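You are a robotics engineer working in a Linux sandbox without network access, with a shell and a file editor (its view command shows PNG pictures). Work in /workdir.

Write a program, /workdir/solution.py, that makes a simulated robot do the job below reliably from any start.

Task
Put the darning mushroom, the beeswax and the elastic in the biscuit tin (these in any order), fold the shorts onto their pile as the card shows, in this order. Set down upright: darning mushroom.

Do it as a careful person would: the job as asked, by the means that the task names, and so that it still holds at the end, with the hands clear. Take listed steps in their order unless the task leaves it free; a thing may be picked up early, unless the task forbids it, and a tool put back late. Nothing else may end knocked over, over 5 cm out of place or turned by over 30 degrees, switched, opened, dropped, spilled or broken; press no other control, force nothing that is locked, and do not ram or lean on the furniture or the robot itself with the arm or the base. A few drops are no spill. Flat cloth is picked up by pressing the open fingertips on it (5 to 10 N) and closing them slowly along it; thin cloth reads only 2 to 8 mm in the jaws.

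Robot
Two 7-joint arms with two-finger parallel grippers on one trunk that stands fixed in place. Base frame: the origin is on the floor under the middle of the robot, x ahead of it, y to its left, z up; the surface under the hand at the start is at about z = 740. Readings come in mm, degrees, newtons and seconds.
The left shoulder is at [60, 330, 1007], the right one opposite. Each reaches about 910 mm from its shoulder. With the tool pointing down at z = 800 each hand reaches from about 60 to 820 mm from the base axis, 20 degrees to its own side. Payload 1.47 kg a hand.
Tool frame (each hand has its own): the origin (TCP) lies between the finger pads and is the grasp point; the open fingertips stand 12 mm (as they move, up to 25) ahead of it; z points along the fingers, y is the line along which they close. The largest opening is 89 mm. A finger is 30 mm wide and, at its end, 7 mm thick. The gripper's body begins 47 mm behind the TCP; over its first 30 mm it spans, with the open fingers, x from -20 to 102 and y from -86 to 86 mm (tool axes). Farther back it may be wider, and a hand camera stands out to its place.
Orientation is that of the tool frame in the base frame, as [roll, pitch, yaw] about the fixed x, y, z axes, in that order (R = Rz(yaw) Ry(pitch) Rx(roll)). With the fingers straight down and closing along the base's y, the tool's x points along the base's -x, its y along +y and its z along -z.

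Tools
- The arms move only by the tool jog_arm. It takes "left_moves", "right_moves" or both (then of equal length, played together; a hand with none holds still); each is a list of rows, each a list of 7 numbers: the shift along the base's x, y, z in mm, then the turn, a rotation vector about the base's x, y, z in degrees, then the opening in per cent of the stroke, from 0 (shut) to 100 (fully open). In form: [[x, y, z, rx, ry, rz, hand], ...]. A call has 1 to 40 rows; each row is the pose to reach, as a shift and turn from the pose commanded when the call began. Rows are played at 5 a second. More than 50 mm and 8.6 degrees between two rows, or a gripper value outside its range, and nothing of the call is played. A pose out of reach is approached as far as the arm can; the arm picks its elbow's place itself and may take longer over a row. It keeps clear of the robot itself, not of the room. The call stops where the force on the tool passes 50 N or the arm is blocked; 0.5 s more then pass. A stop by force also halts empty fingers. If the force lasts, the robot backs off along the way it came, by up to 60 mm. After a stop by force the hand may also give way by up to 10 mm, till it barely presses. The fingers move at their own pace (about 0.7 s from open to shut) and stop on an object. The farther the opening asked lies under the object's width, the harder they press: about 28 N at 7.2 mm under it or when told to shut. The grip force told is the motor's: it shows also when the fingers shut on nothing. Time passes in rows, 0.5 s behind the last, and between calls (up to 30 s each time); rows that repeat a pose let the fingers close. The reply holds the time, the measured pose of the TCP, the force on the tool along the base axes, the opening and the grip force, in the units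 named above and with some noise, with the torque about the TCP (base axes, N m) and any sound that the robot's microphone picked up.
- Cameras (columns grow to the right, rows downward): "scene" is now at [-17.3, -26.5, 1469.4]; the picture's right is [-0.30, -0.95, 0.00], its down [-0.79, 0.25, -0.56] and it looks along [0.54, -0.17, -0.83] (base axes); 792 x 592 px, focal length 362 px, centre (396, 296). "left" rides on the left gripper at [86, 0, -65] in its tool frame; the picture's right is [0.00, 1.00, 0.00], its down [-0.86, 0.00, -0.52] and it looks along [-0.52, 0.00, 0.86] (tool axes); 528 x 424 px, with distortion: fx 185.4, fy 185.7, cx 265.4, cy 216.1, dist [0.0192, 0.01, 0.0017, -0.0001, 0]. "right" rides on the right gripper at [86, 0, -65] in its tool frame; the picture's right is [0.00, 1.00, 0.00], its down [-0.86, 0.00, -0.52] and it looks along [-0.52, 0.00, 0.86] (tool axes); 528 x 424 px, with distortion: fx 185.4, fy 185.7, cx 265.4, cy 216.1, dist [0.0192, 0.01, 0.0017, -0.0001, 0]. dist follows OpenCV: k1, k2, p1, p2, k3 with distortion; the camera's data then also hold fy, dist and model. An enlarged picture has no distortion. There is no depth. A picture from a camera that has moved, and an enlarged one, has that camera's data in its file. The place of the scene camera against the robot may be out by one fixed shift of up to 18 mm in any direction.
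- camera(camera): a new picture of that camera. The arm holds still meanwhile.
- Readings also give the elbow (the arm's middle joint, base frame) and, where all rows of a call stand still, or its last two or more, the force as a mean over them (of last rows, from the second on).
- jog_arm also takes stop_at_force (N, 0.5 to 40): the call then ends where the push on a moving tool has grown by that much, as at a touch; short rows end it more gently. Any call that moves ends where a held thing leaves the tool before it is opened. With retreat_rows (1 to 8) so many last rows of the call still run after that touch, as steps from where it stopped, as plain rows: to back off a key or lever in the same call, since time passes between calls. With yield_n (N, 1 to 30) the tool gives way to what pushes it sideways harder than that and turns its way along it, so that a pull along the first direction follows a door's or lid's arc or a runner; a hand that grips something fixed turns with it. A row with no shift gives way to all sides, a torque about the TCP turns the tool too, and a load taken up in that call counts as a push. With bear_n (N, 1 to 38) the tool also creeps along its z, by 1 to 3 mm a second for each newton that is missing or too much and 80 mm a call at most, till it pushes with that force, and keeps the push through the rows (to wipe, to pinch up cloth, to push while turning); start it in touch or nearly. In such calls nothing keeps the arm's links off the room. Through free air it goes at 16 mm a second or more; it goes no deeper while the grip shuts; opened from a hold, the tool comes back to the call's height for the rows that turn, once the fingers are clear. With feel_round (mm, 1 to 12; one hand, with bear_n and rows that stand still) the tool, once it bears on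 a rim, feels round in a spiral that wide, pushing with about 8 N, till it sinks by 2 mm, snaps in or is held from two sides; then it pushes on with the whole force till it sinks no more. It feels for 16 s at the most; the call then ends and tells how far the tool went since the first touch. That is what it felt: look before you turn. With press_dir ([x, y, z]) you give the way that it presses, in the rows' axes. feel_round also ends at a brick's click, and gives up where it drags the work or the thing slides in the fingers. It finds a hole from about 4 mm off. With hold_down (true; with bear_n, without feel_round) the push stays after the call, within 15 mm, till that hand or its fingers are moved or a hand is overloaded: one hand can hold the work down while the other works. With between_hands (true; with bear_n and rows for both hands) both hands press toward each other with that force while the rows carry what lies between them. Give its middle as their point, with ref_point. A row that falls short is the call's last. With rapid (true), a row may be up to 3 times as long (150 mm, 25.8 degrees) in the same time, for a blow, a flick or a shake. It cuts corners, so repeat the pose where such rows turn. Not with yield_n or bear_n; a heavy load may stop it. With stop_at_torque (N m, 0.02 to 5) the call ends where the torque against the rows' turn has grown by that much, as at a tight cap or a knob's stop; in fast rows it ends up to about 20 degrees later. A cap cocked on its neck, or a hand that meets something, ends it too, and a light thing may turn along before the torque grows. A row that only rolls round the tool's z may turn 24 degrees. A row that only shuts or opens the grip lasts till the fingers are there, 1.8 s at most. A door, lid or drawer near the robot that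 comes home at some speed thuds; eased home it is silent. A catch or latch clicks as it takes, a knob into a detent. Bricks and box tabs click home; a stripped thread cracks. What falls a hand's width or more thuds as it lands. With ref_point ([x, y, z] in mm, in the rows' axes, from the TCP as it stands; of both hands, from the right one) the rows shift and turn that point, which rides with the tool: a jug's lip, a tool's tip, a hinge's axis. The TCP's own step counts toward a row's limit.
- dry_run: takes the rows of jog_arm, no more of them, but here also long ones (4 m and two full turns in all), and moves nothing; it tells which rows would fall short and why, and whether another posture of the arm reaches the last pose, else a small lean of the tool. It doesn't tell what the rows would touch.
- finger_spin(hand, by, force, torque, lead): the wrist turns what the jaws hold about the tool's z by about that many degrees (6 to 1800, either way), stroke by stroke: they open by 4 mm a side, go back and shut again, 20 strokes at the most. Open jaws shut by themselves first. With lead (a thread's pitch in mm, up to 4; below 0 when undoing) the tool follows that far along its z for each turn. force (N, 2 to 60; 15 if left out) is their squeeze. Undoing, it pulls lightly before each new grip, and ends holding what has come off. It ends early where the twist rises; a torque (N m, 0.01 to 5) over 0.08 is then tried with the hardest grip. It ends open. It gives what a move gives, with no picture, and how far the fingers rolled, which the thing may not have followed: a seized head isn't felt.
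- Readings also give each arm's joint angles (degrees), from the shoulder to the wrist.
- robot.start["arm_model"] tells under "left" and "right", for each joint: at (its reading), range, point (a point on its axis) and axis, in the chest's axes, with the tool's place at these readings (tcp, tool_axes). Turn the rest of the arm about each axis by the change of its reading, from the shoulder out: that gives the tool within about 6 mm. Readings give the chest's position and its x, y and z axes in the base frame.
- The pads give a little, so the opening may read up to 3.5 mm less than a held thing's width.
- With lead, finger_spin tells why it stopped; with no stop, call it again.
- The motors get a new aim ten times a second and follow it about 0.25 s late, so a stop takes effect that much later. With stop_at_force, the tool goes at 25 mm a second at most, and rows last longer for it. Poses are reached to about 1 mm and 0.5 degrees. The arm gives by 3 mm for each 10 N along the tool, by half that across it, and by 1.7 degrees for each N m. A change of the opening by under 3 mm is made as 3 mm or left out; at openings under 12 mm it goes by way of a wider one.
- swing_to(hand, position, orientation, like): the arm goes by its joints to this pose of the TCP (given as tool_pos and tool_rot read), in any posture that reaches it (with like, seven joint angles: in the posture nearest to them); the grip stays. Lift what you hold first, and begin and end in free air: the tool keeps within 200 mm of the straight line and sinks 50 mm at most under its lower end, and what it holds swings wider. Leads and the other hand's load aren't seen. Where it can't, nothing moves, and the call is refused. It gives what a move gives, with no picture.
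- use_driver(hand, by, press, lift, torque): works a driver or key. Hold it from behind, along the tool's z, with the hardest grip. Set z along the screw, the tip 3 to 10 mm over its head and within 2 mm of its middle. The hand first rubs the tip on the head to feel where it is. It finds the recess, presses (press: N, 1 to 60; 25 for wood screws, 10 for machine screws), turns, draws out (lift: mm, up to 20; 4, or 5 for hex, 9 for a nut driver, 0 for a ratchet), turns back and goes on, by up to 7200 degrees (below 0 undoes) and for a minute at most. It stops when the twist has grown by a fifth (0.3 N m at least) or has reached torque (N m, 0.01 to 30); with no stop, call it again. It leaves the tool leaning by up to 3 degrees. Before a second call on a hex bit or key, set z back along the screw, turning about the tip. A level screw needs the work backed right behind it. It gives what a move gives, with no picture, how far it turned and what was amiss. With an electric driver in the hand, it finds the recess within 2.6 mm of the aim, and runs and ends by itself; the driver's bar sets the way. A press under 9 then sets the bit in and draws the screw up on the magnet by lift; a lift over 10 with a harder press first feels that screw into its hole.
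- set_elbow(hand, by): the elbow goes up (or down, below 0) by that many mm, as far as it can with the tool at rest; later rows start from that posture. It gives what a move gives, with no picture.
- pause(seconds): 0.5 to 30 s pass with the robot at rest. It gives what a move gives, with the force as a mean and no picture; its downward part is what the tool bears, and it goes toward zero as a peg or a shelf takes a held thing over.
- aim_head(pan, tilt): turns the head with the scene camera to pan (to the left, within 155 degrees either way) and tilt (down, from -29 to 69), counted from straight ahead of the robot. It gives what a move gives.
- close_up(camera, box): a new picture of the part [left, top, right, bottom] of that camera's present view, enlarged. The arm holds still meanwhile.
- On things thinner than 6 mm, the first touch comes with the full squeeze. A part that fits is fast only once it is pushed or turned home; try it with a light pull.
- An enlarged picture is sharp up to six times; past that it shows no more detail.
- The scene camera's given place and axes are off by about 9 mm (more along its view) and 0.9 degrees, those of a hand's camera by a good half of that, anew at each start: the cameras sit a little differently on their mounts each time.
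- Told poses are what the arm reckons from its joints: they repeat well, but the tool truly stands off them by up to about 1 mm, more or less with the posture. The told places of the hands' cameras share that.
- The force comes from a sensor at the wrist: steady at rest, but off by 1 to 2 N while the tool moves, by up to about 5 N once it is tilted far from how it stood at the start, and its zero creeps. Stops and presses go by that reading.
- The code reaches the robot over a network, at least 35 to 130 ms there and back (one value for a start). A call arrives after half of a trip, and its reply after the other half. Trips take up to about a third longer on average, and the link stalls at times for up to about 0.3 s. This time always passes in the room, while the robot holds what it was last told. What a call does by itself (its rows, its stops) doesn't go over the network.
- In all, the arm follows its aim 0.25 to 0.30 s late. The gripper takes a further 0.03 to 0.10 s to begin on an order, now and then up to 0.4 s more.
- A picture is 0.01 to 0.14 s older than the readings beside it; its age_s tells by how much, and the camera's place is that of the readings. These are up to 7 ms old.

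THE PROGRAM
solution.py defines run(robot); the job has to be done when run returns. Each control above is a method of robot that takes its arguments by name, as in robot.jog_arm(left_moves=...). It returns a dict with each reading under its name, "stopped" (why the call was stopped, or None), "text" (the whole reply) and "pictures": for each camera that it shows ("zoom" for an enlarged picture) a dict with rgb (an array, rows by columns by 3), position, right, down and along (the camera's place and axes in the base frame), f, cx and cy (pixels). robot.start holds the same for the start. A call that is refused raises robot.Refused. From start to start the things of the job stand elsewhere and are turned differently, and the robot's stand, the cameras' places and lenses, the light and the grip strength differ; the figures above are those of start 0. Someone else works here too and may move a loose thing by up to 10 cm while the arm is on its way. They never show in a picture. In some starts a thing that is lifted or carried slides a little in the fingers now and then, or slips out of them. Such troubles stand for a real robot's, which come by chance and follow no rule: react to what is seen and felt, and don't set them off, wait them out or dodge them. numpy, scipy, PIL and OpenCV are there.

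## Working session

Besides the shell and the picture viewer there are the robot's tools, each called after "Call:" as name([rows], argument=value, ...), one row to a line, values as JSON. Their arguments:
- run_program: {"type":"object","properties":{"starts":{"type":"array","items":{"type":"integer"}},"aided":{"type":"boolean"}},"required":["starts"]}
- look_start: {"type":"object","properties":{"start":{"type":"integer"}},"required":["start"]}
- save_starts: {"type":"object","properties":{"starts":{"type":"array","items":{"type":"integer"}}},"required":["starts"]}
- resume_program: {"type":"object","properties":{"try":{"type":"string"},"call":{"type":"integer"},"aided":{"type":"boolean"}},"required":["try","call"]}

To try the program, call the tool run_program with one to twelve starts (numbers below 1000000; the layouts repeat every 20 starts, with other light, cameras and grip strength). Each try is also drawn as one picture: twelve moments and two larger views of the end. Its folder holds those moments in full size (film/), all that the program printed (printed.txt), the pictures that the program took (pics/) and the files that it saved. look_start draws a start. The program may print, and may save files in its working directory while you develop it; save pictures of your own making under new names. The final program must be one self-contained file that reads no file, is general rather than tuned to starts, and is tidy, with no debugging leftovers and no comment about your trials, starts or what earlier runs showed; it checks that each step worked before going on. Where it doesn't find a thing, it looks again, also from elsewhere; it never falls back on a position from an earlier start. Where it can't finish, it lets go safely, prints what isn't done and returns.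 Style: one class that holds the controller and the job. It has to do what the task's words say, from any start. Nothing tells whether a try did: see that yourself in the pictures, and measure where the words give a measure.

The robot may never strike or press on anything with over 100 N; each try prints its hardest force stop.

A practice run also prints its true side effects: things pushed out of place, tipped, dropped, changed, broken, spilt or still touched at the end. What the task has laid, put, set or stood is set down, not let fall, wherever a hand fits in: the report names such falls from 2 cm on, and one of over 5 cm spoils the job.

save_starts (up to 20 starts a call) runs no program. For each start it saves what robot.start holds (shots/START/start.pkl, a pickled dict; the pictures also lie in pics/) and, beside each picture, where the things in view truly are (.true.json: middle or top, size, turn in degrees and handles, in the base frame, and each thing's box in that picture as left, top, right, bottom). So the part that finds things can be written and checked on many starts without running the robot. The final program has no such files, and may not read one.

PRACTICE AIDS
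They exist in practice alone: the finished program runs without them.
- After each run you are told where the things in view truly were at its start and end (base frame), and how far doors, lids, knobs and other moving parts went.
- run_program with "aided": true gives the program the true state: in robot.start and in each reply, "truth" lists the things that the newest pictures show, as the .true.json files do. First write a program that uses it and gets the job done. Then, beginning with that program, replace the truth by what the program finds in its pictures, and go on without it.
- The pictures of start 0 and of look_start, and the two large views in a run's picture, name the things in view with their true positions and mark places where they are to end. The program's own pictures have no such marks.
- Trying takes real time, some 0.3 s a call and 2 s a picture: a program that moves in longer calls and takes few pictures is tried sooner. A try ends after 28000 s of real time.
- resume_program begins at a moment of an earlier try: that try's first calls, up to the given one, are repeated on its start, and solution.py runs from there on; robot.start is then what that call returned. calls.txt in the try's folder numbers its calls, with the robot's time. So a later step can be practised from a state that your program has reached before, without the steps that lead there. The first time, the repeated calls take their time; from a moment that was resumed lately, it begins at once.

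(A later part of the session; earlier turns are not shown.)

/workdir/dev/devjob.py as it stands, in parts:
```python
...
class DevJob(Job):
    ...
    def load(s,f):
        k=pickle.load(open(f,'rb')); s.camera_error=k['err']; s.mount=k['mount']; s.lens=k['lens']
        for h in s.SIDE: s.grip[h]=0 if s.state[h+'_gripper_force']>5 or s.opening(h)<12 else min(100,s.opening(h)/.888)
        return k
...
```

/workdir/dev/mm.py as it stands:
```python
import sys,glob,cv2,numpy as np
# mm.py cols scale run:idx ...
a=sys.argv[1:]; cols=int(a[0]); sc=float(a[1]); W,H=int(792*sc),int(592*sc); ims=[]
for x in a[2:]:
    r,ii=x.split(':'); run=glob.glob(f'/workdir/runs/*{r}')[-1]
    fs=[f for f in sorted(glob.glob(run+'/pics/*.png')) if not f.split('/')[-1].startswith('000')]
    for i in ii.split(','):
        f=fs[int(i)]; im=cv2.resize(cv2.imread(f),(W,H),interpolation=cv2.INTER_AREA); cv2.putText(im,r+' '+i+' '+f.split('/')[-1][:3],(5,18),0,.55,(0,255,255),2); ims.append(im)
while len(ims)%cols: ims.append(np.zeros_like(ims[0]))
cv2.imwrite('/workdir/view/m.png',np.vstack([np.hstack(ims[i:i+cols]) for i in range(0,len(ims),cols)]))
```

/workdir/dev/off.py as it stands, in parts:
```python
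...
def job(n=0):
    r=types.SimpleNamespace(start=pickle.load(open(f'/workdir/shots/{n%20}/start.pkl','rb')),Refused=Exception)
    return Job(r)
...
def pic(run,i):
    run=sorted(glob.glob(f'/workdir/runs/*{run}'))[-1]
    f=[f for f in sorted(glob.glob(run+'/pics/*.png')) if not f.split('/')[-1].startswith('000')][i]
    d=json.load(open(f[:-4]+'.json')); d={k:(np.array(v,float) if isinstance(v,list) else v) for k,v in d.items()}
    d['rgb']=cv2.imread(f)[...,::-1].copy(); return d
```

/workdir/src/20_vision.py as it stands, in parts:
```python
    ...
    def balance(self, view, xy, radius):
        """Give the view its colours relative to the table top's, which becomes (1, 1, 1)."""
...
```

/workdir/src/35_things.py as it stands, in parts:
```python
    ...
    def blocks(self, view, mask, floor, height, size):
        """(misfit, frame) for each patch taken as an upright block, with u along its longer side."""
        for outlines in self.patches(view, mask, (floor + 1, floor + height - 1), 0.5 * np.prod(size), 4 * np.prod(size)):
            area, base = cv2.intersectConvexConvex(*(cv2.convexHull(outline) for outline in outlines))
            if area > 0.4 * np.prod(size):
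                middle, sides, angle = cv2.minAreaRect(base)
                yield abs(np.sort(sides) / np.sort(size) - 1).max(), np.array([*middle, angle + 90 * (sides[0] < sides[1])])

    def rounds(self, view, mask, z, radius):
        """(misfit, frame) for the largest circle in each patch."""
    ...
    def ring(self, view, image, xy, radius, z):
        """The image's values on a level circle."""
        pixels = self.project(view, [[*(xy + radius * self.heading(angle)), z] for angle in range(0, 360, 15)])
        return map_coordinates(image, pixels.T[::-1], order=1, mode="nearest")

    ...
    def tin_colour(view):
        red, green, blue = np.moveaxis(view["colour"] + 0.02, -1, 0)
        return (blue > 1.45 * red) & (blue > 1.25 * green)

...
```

View /workdir/view/m.png

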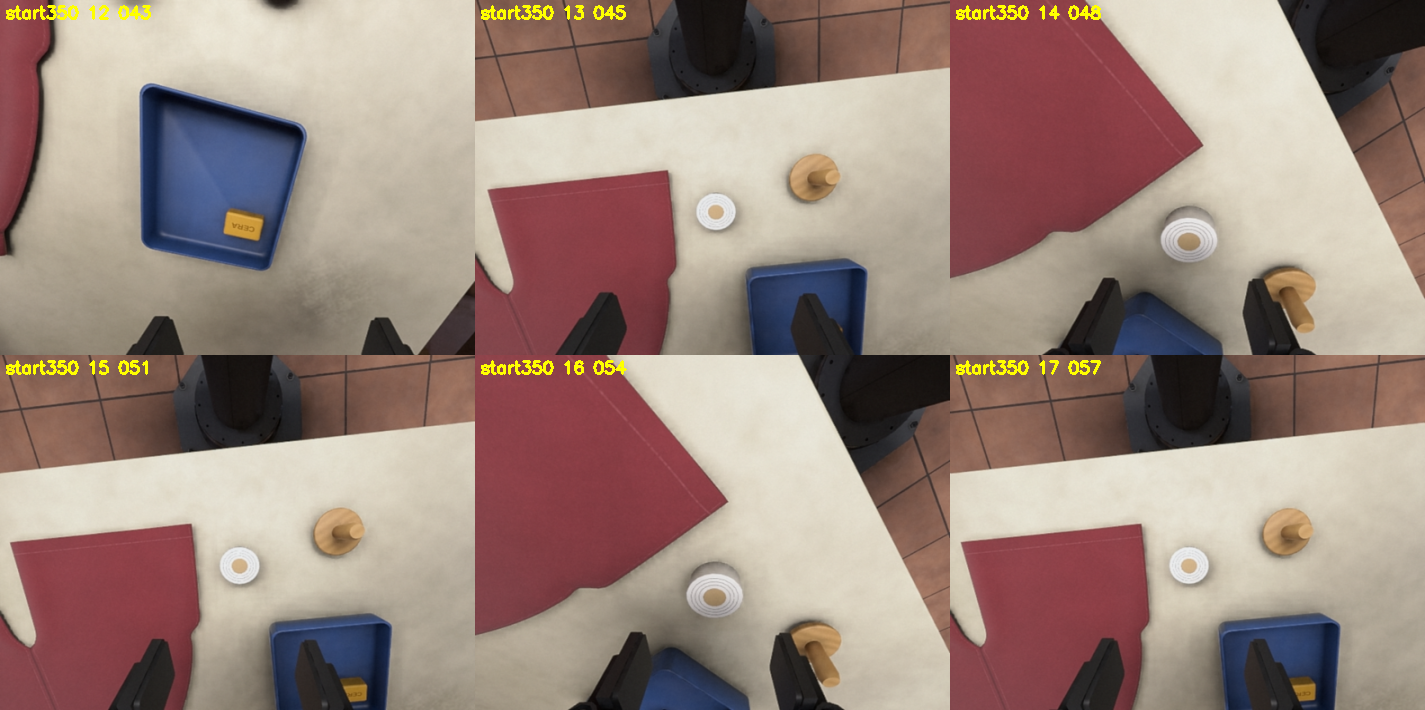

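```bash
cd /workdir && cat runs/038_start350/pics/048_zoom.json; cat > dev/t_el.py <<'EOF'
exec(open('/workdir/dev/off.py').read())
j=job(10)
for i in (13,14,16):
    v=pic('start350',i); v['camera']='left'; xy=np.array([482.,-42]); j.balance(v,xy,150)
    red,green,blue=np.moveaxis(v['colour']+.02,-1,0); warmth=np.log(red/blue)
    for level in (0.04,0.12):
        for m,f in j.rounds(v,(warmth>level)&(red>.6),765,8.5):
            if np.linalg.norm(f[:2]-xy)<30: print(i,level,round(m,2),f,np.percentile(j.ring(v,blue,f[:2],16,765),[0,20,50]).round(2).tolist(),np.percentile(j.ring(v,warmth,f[:2],16,765),[50,80,100]).round(2).tolist(), [np.median(j.ring(v,c,f[:2],4,765)).round(2) for c in (red,green,blue)])
EOF
python3 dev/t_el.py
```

```text
{"position": [426.7, -106.6, 904.7], "right": [-0.7548, 0.6559, -0.0073], "down": [0.5588, 0.6489, 0.5164], "along": [0.3435, 0.3857, -0.8564], "f": 249.3, "cx": 270.3, "cy": 280.2, "age_s": 0.034}13 0.04 0.1 [488.5 -48.6   0. ] [1.19, 1.2, 1.22] [-0.13, -0.12, -0.11] [np.float32(0.98), np.float32(0.87), np.float32(0.73)]
13 0.12 0.16 [488.5 -48.5   0. ] [1.19, 1.2, 1.22] [-0.13, -0.12, -0.11] [np.float32(0.98), np.float32(0.87), np.float32(0.73)]
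14 0.04 0.05 [490.1 -40.    0. ] [0.82, 0.88, 1.04] [-0.1, -0.09, -0.08] [np.float32(0.76), np.float32(0.67), np.float32(0.55)]
14 0.12 0.12 [490.  -39.9   0. ] [0.82, 0.88, 1.04] [-0.1, -0.09, -0.08] [np.float32(0.76), np.float32(0.67), np.float32(0.55)]
16 0.04 0.07 [490.  -40.2   0. ] [0.81, 0.86, 1.03] [-0.09, -0.09, -0.08] [np.float32(0.75), np.float32(0.66), np.float32(0.54)]
16 0.12 0.11 [489.9 -40.1   0. ] [0.81, 0.86, 1.03] [-0.09, -0.09, -0.08] [np.float32(0.75), np.float32(0.66), np.float32(0.54)]
```

```bash
cd /workdir && cat shots/0/pics/000_scene.true.json | python3 -c "
import json,sys
d=json.load(sys.stdin)
for t in (d if isinstance(d,list) else d.get('things',d)): print(json.dumps(t)[:900])
"; ls pics view start0/pics; cat runs/038_start321/printed.txt; tail -5 runs/038_start321/calls.txt | cut -c1-200
```

```text
{"name": "darning mushroom", "centre": [369.0, 120.0, 768.0], "size": [55.0, 55.0, 56.0], "yaw": 37.0, "tilt": 0, "foot_top_z": [740.0, 796.0], "box": [255, 348, 282, 373]}
{"name": "biscuit tin", "top": [595.0, 55.0, 744.0], "size": [128.0, 148.0], "yaw": -90.0}
{"name": "beeswax", "centre": [430.0, -31.0, 750.0], "size": [40.0, 28.0, 20.0], "yaw": 159.0, "tilt": 0, "foot_top_z": [740.0, 760.0], "box": [325, 309, 341, 328]}
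{"name": "elastic", "centre": [362.0, 13.0, 753.0], "size": [44.0, 44.0, 25.0], "yaw": 163.0, "tilt": 0, "foot_top_z": [740.0, 765.0], "box": [308, 337, 331, 361]}
{"name": "red shorts", "centre": [559.0, -330.0, 743.0], "corners": [[742.0, -478.0, 748.0], [741.0, -186.0, 752.0], [378.0, -90.0, 748.0], [378.0, -570.0, 748.0]], "top_z": 759.0, "own_corners": [[378.0, -90.0, 748.0], [378.0, -570.0, 748.0], [742.0, -478.0, 748.0], [741.0, -186.0, 752.0]], "lies_open": 1.0, "neck": [742.0, -330.0, 742.0], "box": [355, 194, 552, 332]}
{"name": "card", "centre": [868.0, -289.0, 873.0], "size": [420.0, 193.0, 265.0], "yaw": -90.0, "tilt": 0, "foot_top_z": [740.0, 1005.0], "box": [296, 79, 461, 217]}
{"name": "biscuit tin", "centre": [595.0, 55.0, 757.0], "size": [140.0, 160.0, 35.0], "yaw": -90.0, "tilt": 0, "foot_top_z": [740.0, 775.0], "box": [251, 239, 319, 306]}
pics:

start0/pics:
000_left.json
000_left.png
000_right.json
000_right.png
000_scene.json
000_scene.png

view:
all.png
m.png
o.png
s0.png
s1.png
s2.png
s3.png
s4.png
96 fold1 len 358 q 0.82 seam -11 ext 2 -244 364 -9 769.0
VARIANT {'lean1': 0}
101 pinch2 8.4; 102 hang0 8.0; 104 hang 60 18 8.0; 135 f3 ext [-215. -219.] [2. 5.] top 803.0 [[-78,-203,772],[-47,-208,784],[-2,-141,775],[-4,-132,789],[2,2,777]]
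132 247.1 s jog_arm
133 248.1 s jog_arm
134 250.2 s swing_to
135 250.3 s close_up
136 253.0 s swing_to
```

View /workdir/runs/038_start349/film.png

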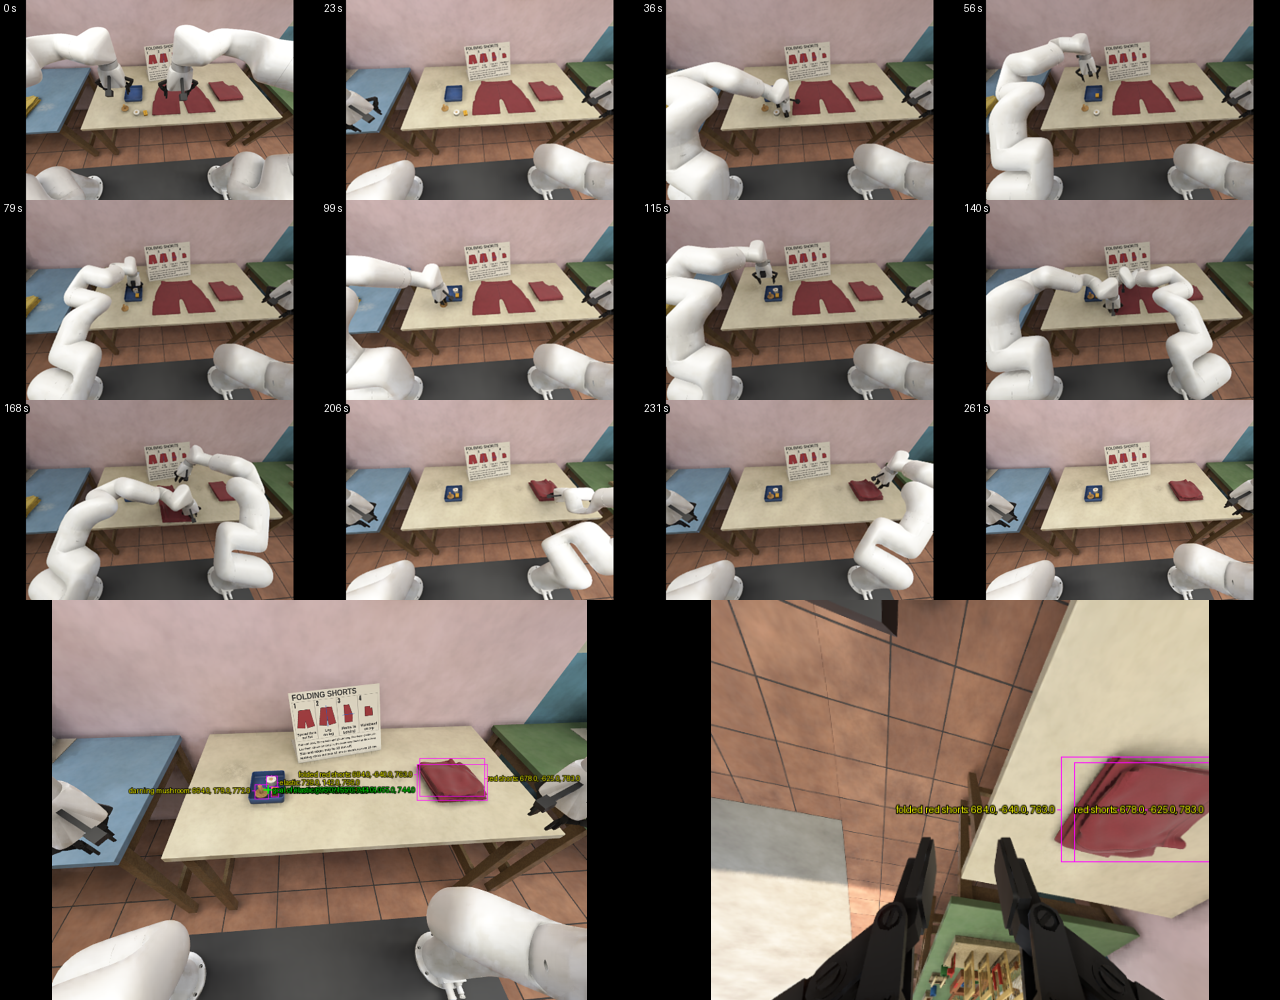

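```bash
cd /workdir && ls runs | head -8; ls runs/001*/pics | head -30; cat runs/001*/solution.py | head -30
```

```text
002_start0
003_start1
004_start13
005_start13
006_start13
007_start13
008_start13
008_start17ls: cannot access 'runs/001*/pics': No such file or directory
cat: 'runs/001*/solution.py': No such file or directory
```

```bash
cd /workdir && ls runs/002_start0/pics runs/003_start1/pics| head -40; head -30 runs/002_start0/solution.py
```

```text
runs/002_start0/pics:
000_left.json
000_left.png
000_right.json
000_right.png
000_scene.json
000_scene.png
002_scene.json
002_scene.png
003_zoom.json
003_zoom.png
004_zoom.json
004_zoom.png
005_zoom.json
005_zoom.png
006_zoom.json
006_zoom.png
008_right.json
008_right.png
009_zoom.json
009_zoom.png

runs/003_start1/pics:
000_left.json
000_left.png
000_right.json
000_right.png
000_scene.json
000_scene.png
005_zoom.json
005_zoom.png
008_zoom.json
008_zoom.png
009_right.json
009_right.png
011_zoom.json
011_zoom.png
013_zoom.json
013_zoom.png
016_zoom.json
import numpy as np, cv2
def run(robot):
    def go(l=None,r=None,cur=[robot.start]):
        s=cur[0]; d={}
        for h,t in (('left',l),('right',r)):
            if t is not None: d[h]=np.array(t,float)-s[h+'_tool_pos']
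        n=int(max(np.linalg.norm(v) for v in d.values())/40)+1
        cur[0]=robot.jog_arm(**{h+'_moves':[list(v*(i+1)/n)+[0,0,0,100] for i in range(n)] for h,v in d.items()})
        return cur[0]
    r=go(l=(300,450,1050),r=(300,-650,1080))
    print(r['text']); print(r.keys(), r['pictures'].keys())
    r=robot.camera(camera='scene')
    print(r['text'])
    for t in r.get('truth',[]): print(t)
    r=robot.close_up(camera='scene',box=[285,65,475,225])
    r=robot.close_up(camera='scene',box=[485,150,635,260])
    r=robot.close_up(camera='scene',box=[340,175,570,345])
    r=robot.close_up(camera='scene',box=[235,230,365,385])
    r=go(r=(600,-700,950))
    r=robot.camera(camera='right')
    for t in r.get('truth',[]): print(t)
    r=robot.close_up(camera='right',box=[130,30,400,260])
```

View /workdir/runs/002_start0/pics/003_zoom.png

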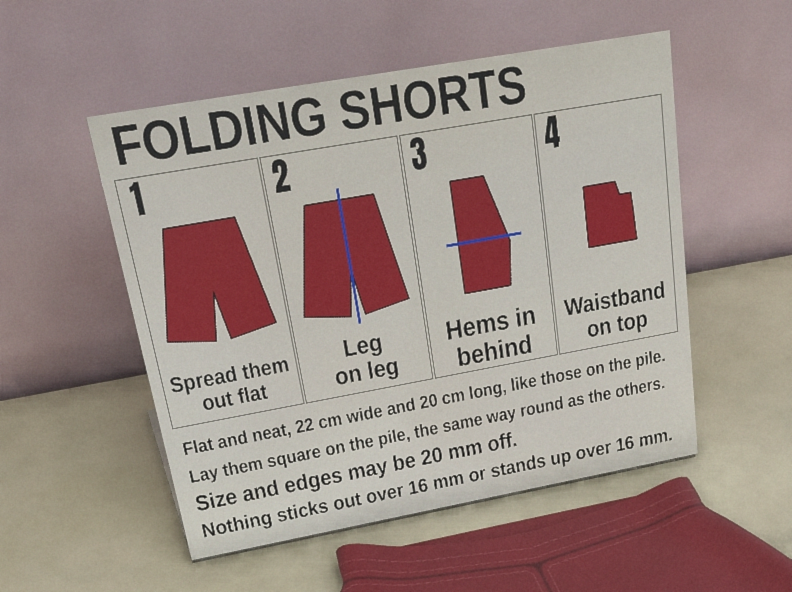

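```bash
cd /workdir && for r in runs/03[5678]_*; do echo $(basename $r) $(cat $r/log.txt $r/printed.txt | grep -E "^[0-9]+ (tin|touch|picked .* None)" | sort -n -u | awk '{ $1=""; print }' | tr '\n' ';' | sed 's/touch/T/g; s/picked//g; s/tin /t/g'); done | cut -c1-200; grep -h "pinched" runs/03[68]_*/log.txt | awk '{print $3,$4}' | tr '\n' ';'; grep -ho " o[0-9.]* g[0-9.]*" runs/0[12]*/log.txt | awk '{sub("o","",$1); sub("g","",$2); if ($2>10 && $1<2) print $1}' | sort -n | uniq -c
```

```text
035_start280 tcheck [2.8 1.2 1. ] 0.83 28.0; tcheck [3.8 2. 0.4] 0.50 43.6; tcheck [ 1.6 -1.5 0.3] 0.72 17.6;
035_start282 tcheck [-0.4 -1.5 0.1] 0.83 28.0; tcheck [-8.4 0.4 0.1] 0.73 44.1; tcheck [12.2 -1.5 -0.5] 0.52 44.1; tcheck [-8.2 0.9 0.3] 0.75 44.1; tcheck [-9. -0. -0.] 0.72 44.1; tcheck [-8.3 4.7 -0.
035_start283 tcheck [-0.5 1.5 0.4] 0.64 28.1; tcheck [-3.1 0.2 0.3] 0.54 43.7; tcheck [ 0.4 -2.1 0.1] 0.81 17.2;
035_start284 tcheck [-0.2 5.2 0.4] 0.63 28.1; tcheck [-3.7 1.9 0.5] 0.56 43.6; tcheck [-1.5 1.9 0.2] 0.75 17.2;
035_start286 tcheck [-0.8 -2.4 -0.1] 0.87 28.1; tcheck [-2. 0.2 -0.2] 0.75 43.2; tcheck [-3. 0.9 0.6] 0.54 17.2;
035_start287 tcheck [1.2 1. 0.1] 0.87 28.0; tcheck [-1.5 3.5 0.1] 0.80 43.5; tcheck [-1.5 3.4 -0.5] 0.76 17.2;
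035_start290 tcheck [ 0.8 1.6 -0.4] 0.65 28.1; tcheck [-2. 0. 0.1] 0.72 43.5; darning mushroom None 41.7; tcheck [2. 1. 0.1] 0.66 17.7;
035_start291 beeswax None 52.0; tcheck [-1.2 6.1 0.1] 0.48 28.1; tcheck [ 0. 1. -0.] 0.48 28.1; tcheck [-1.6 1.9 1.8] 0.40 43.5; tcheck [-1.3 8.3 0.4] 0.54 17.2; tcheck [-0.1 -0.9 -0.3] 0.65 17.2;
035_start292 tcheck [-1. 4.8 0.8] 0.64 27.9; tcheck [ 3.1 -0.2 0.1] 0.72 43.9; tcheck [ 0.4 -0.4 0.5] 0.72 17.3;
035_start294 beeswax None 51.9; beeswax None 51.9; beeswax None 51.9; beeswax None 51.9; beeswax None 51.9; beeswax None 51.9; beeswax None 51.9;
035_start296 tcheck [-2.6 0.9 0.1] 0.81 28.0; tcheck [-0.1 -1.3 0.1] 0.78 43.5; tcheck [-1. 3.1 -0.7] 0.70 17.5;
035_start298 tcheck [4.8 3.5 0.3] 0.59 28.1; tcheck [-4.5 4.5 -0.8] 0.57 43.7; tcheck [-0.5 -0.1 -0.2] 0.55 43.7; tcheck [-5.6 2.8 -0.4] 0.71 17.2; tcheck [ 0.3 -0.2 -0.2] 0.71 17.2;
036_start300 t6 0.64; T 0.4 28.1; t1 0.73; T -0.8 43.7; t3 0.61; T -0.1 17.5;
036_start301 t19 0.47; T 0.8 27.9; t6 0.38; T 0.3 43.6; darning mushroom None; t9 0.43; T -0.1 17.2;
036_start302 t6 0.68; T 0.2 28.1; t8 0.56; T 0.1 43.7; darning mushroom None; t6 0.65; T -5.5 17.0;
036_start303 t4 0.66; T 0.3 28.1; elastic None; t6 0.55; T 0.2 43.7; t1 0.81; T -0.7 17.2;
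036_start306 t2 0.86; T 0.4 27.9; elastic None; t5 0.75; T 0.1 43.5; t5 0.73; T -0.9 17.7;
036_start308 t2 0.87; T 0.4 27.9; t4 0.50; T 0.6 44.1; t1 0.78; T 0.1 17.1;
036_start309 t1 0.83; T 0.8 40.0; t1 0.80; T -0.4 43.2; t5 0.65; T -0.6 17.6;
036_start310 t3 0.87; T 0.1 28.1; t4 0.57; T -0.1 43.6; t2 0.76; T -0.6 17.2;
036_start312 t2 0.85; T 0.0 28.1; t2 0.55; T -0.6 43.9; t1 0.75; T 0.2 17.3;
036_start314 t1 0.87; T 0.1 27.9; t2 0.78; T -0.1 43.6; t4 0.58; T 0.3 17.6;
036_start317 t2 0.87; T 0.5 28.0; t4 0.54; T 0.2 43.3; t4 0.81; T 0.0 17.6;
036_start318 t1 0.83; T -0.1 27.9; t3 0.55; T 0.2 43.6; t3 0.75; T -0.8 17.2;
037_start301
038_start321 t4 0.84; T -0.6 28.0; t6 0.54; T 0.0 43.6; t3 0.77; T 0.6 17.2;
038_start322 t5 0.66; T 0.0 28.1; t3 0.62; T 0.5 44.1; t8 0.73; T -0.2 17.1;
038_start323 t3 0.65; T 0.7 28.0; t7 0.52; T 0.5 43.5; t1 0.79; T -0.6 17.3;
038_start329 t7 0.50; T 0.5 40.0; t4 0.49; T -0.3 43.2; t3 0.49; T 0.5 17.5;
038_start330 t6 0.67; T -1.0 27.9; elastic None; t6 0.75; T 0.7 43.6; t4 0.62; T 0.2 17.6;
038_start337 t12 0.68; T 0.2 28.1; elastic None; t6 0.55; T 3.2 43.2; t5 0.66; T 0.0 17.2;
038_start341 t3 0.87; T -0.7 28.0; t3 0.55; T 0.4 43.6; t3 0.77; T 10.0 17.6;
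038_start342 t6 0.64; T 0.0 27.9; t6 0.62; T 1.3 44.1; t5 0.74; T -0.5 17.1;
038_start343 t9 0.48; T 0.3 28.0; t6 0.43; T 0.1 43.6; t3 0.59; T -0.5 17.2;
038_start349 t6 0.36; T 0.3 40.0; t2 0.42; T 0.0 43.2; t7 0.46; T -0.6 17.6;
038_start350 t2 0.88; T -0.4 28.1; elastic None; elastic None; elastic None; elastic None; elastic None; elastic None; elastic None;
038_start357 t6 0.66; T -0.2 27.9; t6 0.57; T 0.6 43.3; t2 0.75; T -0.6 17.2;
7.2 6.8;5.9 7.3;5.5 6.7;2.7 6.6;3.3 2.7;3.3 3.9;6.8 6.4;4.4 6.4;6.8 7.2;2.9 5.2;7.1 7.1;2.4 7.3;6.8 6.8;2.3 3.5;3.2 6.1;6.8 7.5;6.4 7.5;7.3 7.3;2.4 5.2;3.3 6.3;2.4 6.4;7.2 6.0;6.7 6.1;      2 10.0
      5 10.4
      4 10.7
      2 10.8
      2 10.9
```

```bash
cd /workdir && python3 dev/mm.py 4 0.46 036_start301:11,15,20 038_start337:11 038_start349:11,15,19 038_start343:11; grep -n "tin" runs/036_start301/log.txt
```

```text
18:28 tin 19 0.47
36:47 tin 6 0.38
56:69 tin 9 0.43
```

View /workdir/view/m.png

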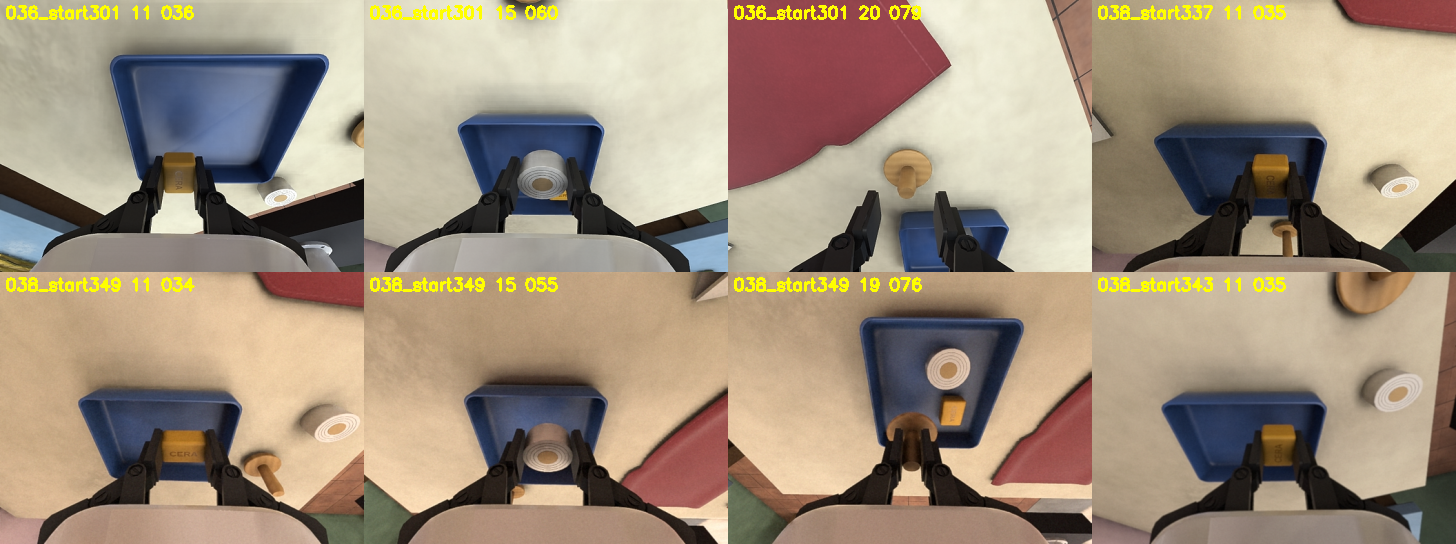

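```bash
cd /workdir && cat > dev/t_tin.py <<'EOF'
exec(open('/workdir/dev/off.py').read())
def pics(run):
    for f in sorted(glob.glob(run+'/pics/*zoom.png')):
        d=json.load(open(f[:-4]+'.json')); d={k:(np.array(v,float) if isinstance(v,list) else v) for k,v in d.items()}
        yield f,d
if __name__=='__main__':
  for run in sorted(glob.glob('/workdir/runs/03[68]_*')):
    try: k=pickle.load(open(run+'/f0.pkl','rb'))
    except: continue
    j=job(); j.camera_error=k['err']; tin=k['places']['tin']; out=[]
    for f,v in pics(run):
        if 860<v['position'][2]<935 and np.linalg.norm(v['position'][:2]-tin[:2])<170 and v['f']<215:
            v['rgb']=cv2.imread(f)[...,::-1].copy(); v['camera']='left'; j.balance(v,tin[:2],220)
            c=sorted(j.blocks(v,j.tin_colour(v),740,35,j.TIN),key=lambda x:x[0])
            if c:
                m,fr=c[0]; d=fr-tin; d[2]=(d[2]+90)%180-90; out.append(f'{f[-12:-9]} {m:.2f} {d.round(0).astype(int).tolist()}')
            else: out.append(f[-12:-9]+' none')
    print(run[-3:],' | '.join(out))
EOF
python3 dev/t_tin.py
```

```text
300 035 0.05 [0, 2, 0] | 056 0.01 [1, 0, 0] | 077 0.01 [4, 0, 0]
301 036 0.09 [2, 2, 0] | 060 0.33 [-19, -23, -90] | 087 0.07 [0, -3, 0]
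302 035 0.02 [0, 4, 0] | 056 0.18 [16, 2, -90] | 083 0.02 [-4, 2, 0]
303 035 0.06 [0, -1, 0] | 068 0.25 [21, -12, -89] | 090 0.03 [3, -1, 0]
306 034 0.01 [1, 1, 0] | 068 0.03 [-1, 3, 0] | 089 0.05 [1, 2, 0]
308 035 0.03 [2, -3, 0] | 058 0.30 [-27, 2, -90] | 079 0.02 [-1, 0, 0]
309 035 0.01 [0, -1, 0] | 059 0.01 [2, 0, 0] | 080 0.03 [1, 0, 0]
310 035 0.02 [-2, -1, 0] | 056 0.15 [-16, 0, -90] | 077 0.02 [0, 1, 0]
312 037 0.01 [0, -1, 0] | 058 0.13 [-13, 2, -90] | 079 0.02 [-1, 0, 0]
314 035 0.01 [1, 0, 0] | 057 0.02 [1, 2, 0] | 078 0.03 [1, 2, 0]
317 035 0.02 [1, -2, 0] | 057 0.18 [-19, 2, -90] | 078 0.02 [-2, 1, 0]
318 035 0.00 [1, 0, 0] | 057 0.21 [-21, 0, -90] | 078 0.00 [-1, 0, 0]
321 035 0.03 [2, 2, 0] | 056 0.20 [-12, -16, -90] | 077 0.03 [0, -1, 0]
322 035 0.03 [-1, 3, 0] | 057 0.26 [26, 0, -90] | 078 0.00 [1, 0, 0]
323 035 0.04 [0, 2, 0] | 056 0.31 [24, -12, -90] | 077 0.02 [0, 0, 0]
329 036 0.05 [3, 0, 0] | 059 0.06 [1, 4, 0] | 080 0.06 [2, 2, 0]
330 037 0.03 [1, 5, 0] | 068 0.03 [5, 0, 0] | 089 0.03 [2, 0, 0]
337 035 0.03 [0, 6, 0] | 063 0.17 [17, 1, -89] | 084 0.03 [-2, -1, 0]
341 034 0.00 [1, 3, 0] | 055 0.17 [-10, -15, -90] | 076 0.01 [1, -1, 0]
342 035 0.04 [1, 3, 0] | 056 0.23 [22, 2, -90] | 077 0.00 [-2, 2, 0]
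343 035 0.08 [-2, -1, 0] | 056 0.18 [16, -11, 90] | 077 0.05 [2, -2, 0]
349 034 0.09 [2, -5, 0] | 055 0.25 [28, 1, -89] | 076 0.06 [6, 3, 0]
357 036 0.05 [0, 2, 0] | 058 0.13 [13, 1, -90] | 079 0.01 [-2, 2, 0]
```

```bash
cd /workdir && cat runs/036_start302/printed.txt | cut -c1-260; sed -n 44,62p runs/036_start302/log.txt | cut -c1-230; grep -h '!!' runs/03[68]*/printed.txt | cut -c1-150 | sed 's/[0-9]\+/N/g' | sort | uniq -c; grep -h -o "\] [a-zA-Z].*" runs/03[68]*/log.txt | grep -v "^\] o\|^\] F\|^\] e\|^\] r" | sed 's/[0-9]\+/N/g' | cut -c1-100 | sort | uniq -c | sort -rn | head
```

```text
!! 50 left hand out of reach, approached as far as the arm can: row 2 (row 2: the arm is stretched; short by 12.0 mm and 0.0 degrees)
56 picked darning mushroom None
69 touch -5.5 17.0
100 fold1 len 365 q 0.87 seam -4 ext 1 -245 369 -2 769.0
105 pinch2 10.7; !! 107 right hand out of reach, approached as far as the arm can: row 23 (row 23: the arm is stretched; short by 8.0 mm and 1.0 degrees)
FAILED the right hand did not get to [ 838. -812. 1005.] 107
56 picked darning mushroom None
57 jog_arm 94.2 rt=105 {} l [488.2, 238.9, 910.9] F[-0.3, 0.0, 0.0] o42.2 g0.0 [1, -2, 10, 129, 0, 52, -110] e[99, 320, 1302] 
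58 swing_to 95.9 rt=106 {} l [556.9, 312.9, 924.2] F[-0.1, 0.1, -0.1] o42.2 g0.1 [-10, 18, 10, 98, 4, 76, -151] e[202, 347, 1268] 
60 jog_arm 98.0 rt=108 {} l [523.6, 294.2, 839.6] F[-0.4, -0.1, 0.0] o42.2 g0.0 [-3, 9, 8, 128, -1, 42, -108] e[160, 329, 1287] 
62 jog_arm 99.0 rt=109 {} l [524.8, 294.2, 839.8] F[-0.3, 0.0, 0.1] o42.2 g0.0 [-3, 10, 8, 127, -2, 42, -108] e[162, 329, 1286] 
63 jog_arm 101.7 rt=111 {'stop_at_force': 4} l [524.5, 294.1, 792.3] F[-0.1, -0.1, -0.1] o42.2 g0.1 [-3, 15, 7, 129, -4, 35, -106] e[190, 330, 1274] 
64 jog_arm 103.7 rt=112 {} l [524.3, 294.1, 792.2] F[-0.1, 0.0, 0.0] o17.0 g19.3 [-3, 15, 7, 129, -4, 35, -106] e[190, 330, 1274] 
64 picked darning mushroom 18
65 jog_arm 105.2 rt=113 {} l [524.4, 294.3, 839.7] F[0.1, 0.1, -0.1] o17.0 g19.4 [-3, 10, 8, 127, -2, 42, -107] e[161, 329, 1287] 
66 jog_arm 109.0 rt=117 {} l [679.9, 125.5, 838.5] F[-0.2, -0.1, 0.0] o17.0 g18.3 [22, 43, -5, 75, 3, 60, 16] e[284, 244, 1183] 
67 tin 6 0.65
68 jog_arm 111.0 rt=119 {'stop_at_force': 3} l [679.5, 126.1, 809.8] F[-0.2, 0.0, -0.2] o17.0 g18.5 [22, 45, -5, 77, 4, 57, 16] e[289, 242, 1175] 
69 jog_arm 114.8 rt=122 {'stop_at_force': 2.5} l [679.9, 126.0, 790.5] F[0.0, 0.3, 0.6] o17.0 g18.5 [22, 47, -5, 77, 4, 55, 16] e[293, 240, 1167] stopped in row 15 (left hand): the force on the tool changed by as much as was asked
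69 touch -5.5 17.0
70 jog_arm 116.2 rt=123 {} l [679.8, 126.0, 790.4] F[-0.4, 0.1, 0.3] o30.0 g0.1 [22, 47, -5, 77, 4, 55, 16] e[293, 240, 1167] 
71 jog_arm 117.3 rt=124 {} l [679.7, 125.9, 839.9] F[0.0, 0.0, -0.1] o30.0 g0.1 [22, 43, -5, 76, 3, 60, 16] e[283, 245, 1185] 
72 jog_arm 118.4 rt=124 {} l [680.0, 126.8, 910.2] F[-0.1, 0.2, 0.5] o88.8 g0.0 [21, 39, -5, 70, 3, 70, 16] e[272, 250, 1199] 
73 swing_to 122.5 rt=127 {} l [669.5, 163.0, 939.1] F[-0.4, 0.3, 0.3] o88.8 g0.1 [0, 39, 24, 67, -13, 78, -141] e[283, 310, 1202] 
75 swing_to 125.2 rt=129 {} l [309.3, 469.9, 1009.3] F[-0.2, 0.3, 0.3] o88.8 g0.0 [-16, -39, -9, 143, -6, 75, -142] e[-81, 297, 1266] 
      1 !! N left hand out of reach, approached as far as the arm can: row N (row N: the arm is stretched; short by N.N mm and N.N degrees)
      1 N pinchN N.N; !! N right hand out of reach, approached as far as the arm can: row N (row N: the arm is stretched; short by N.N mm and N.N degre
```

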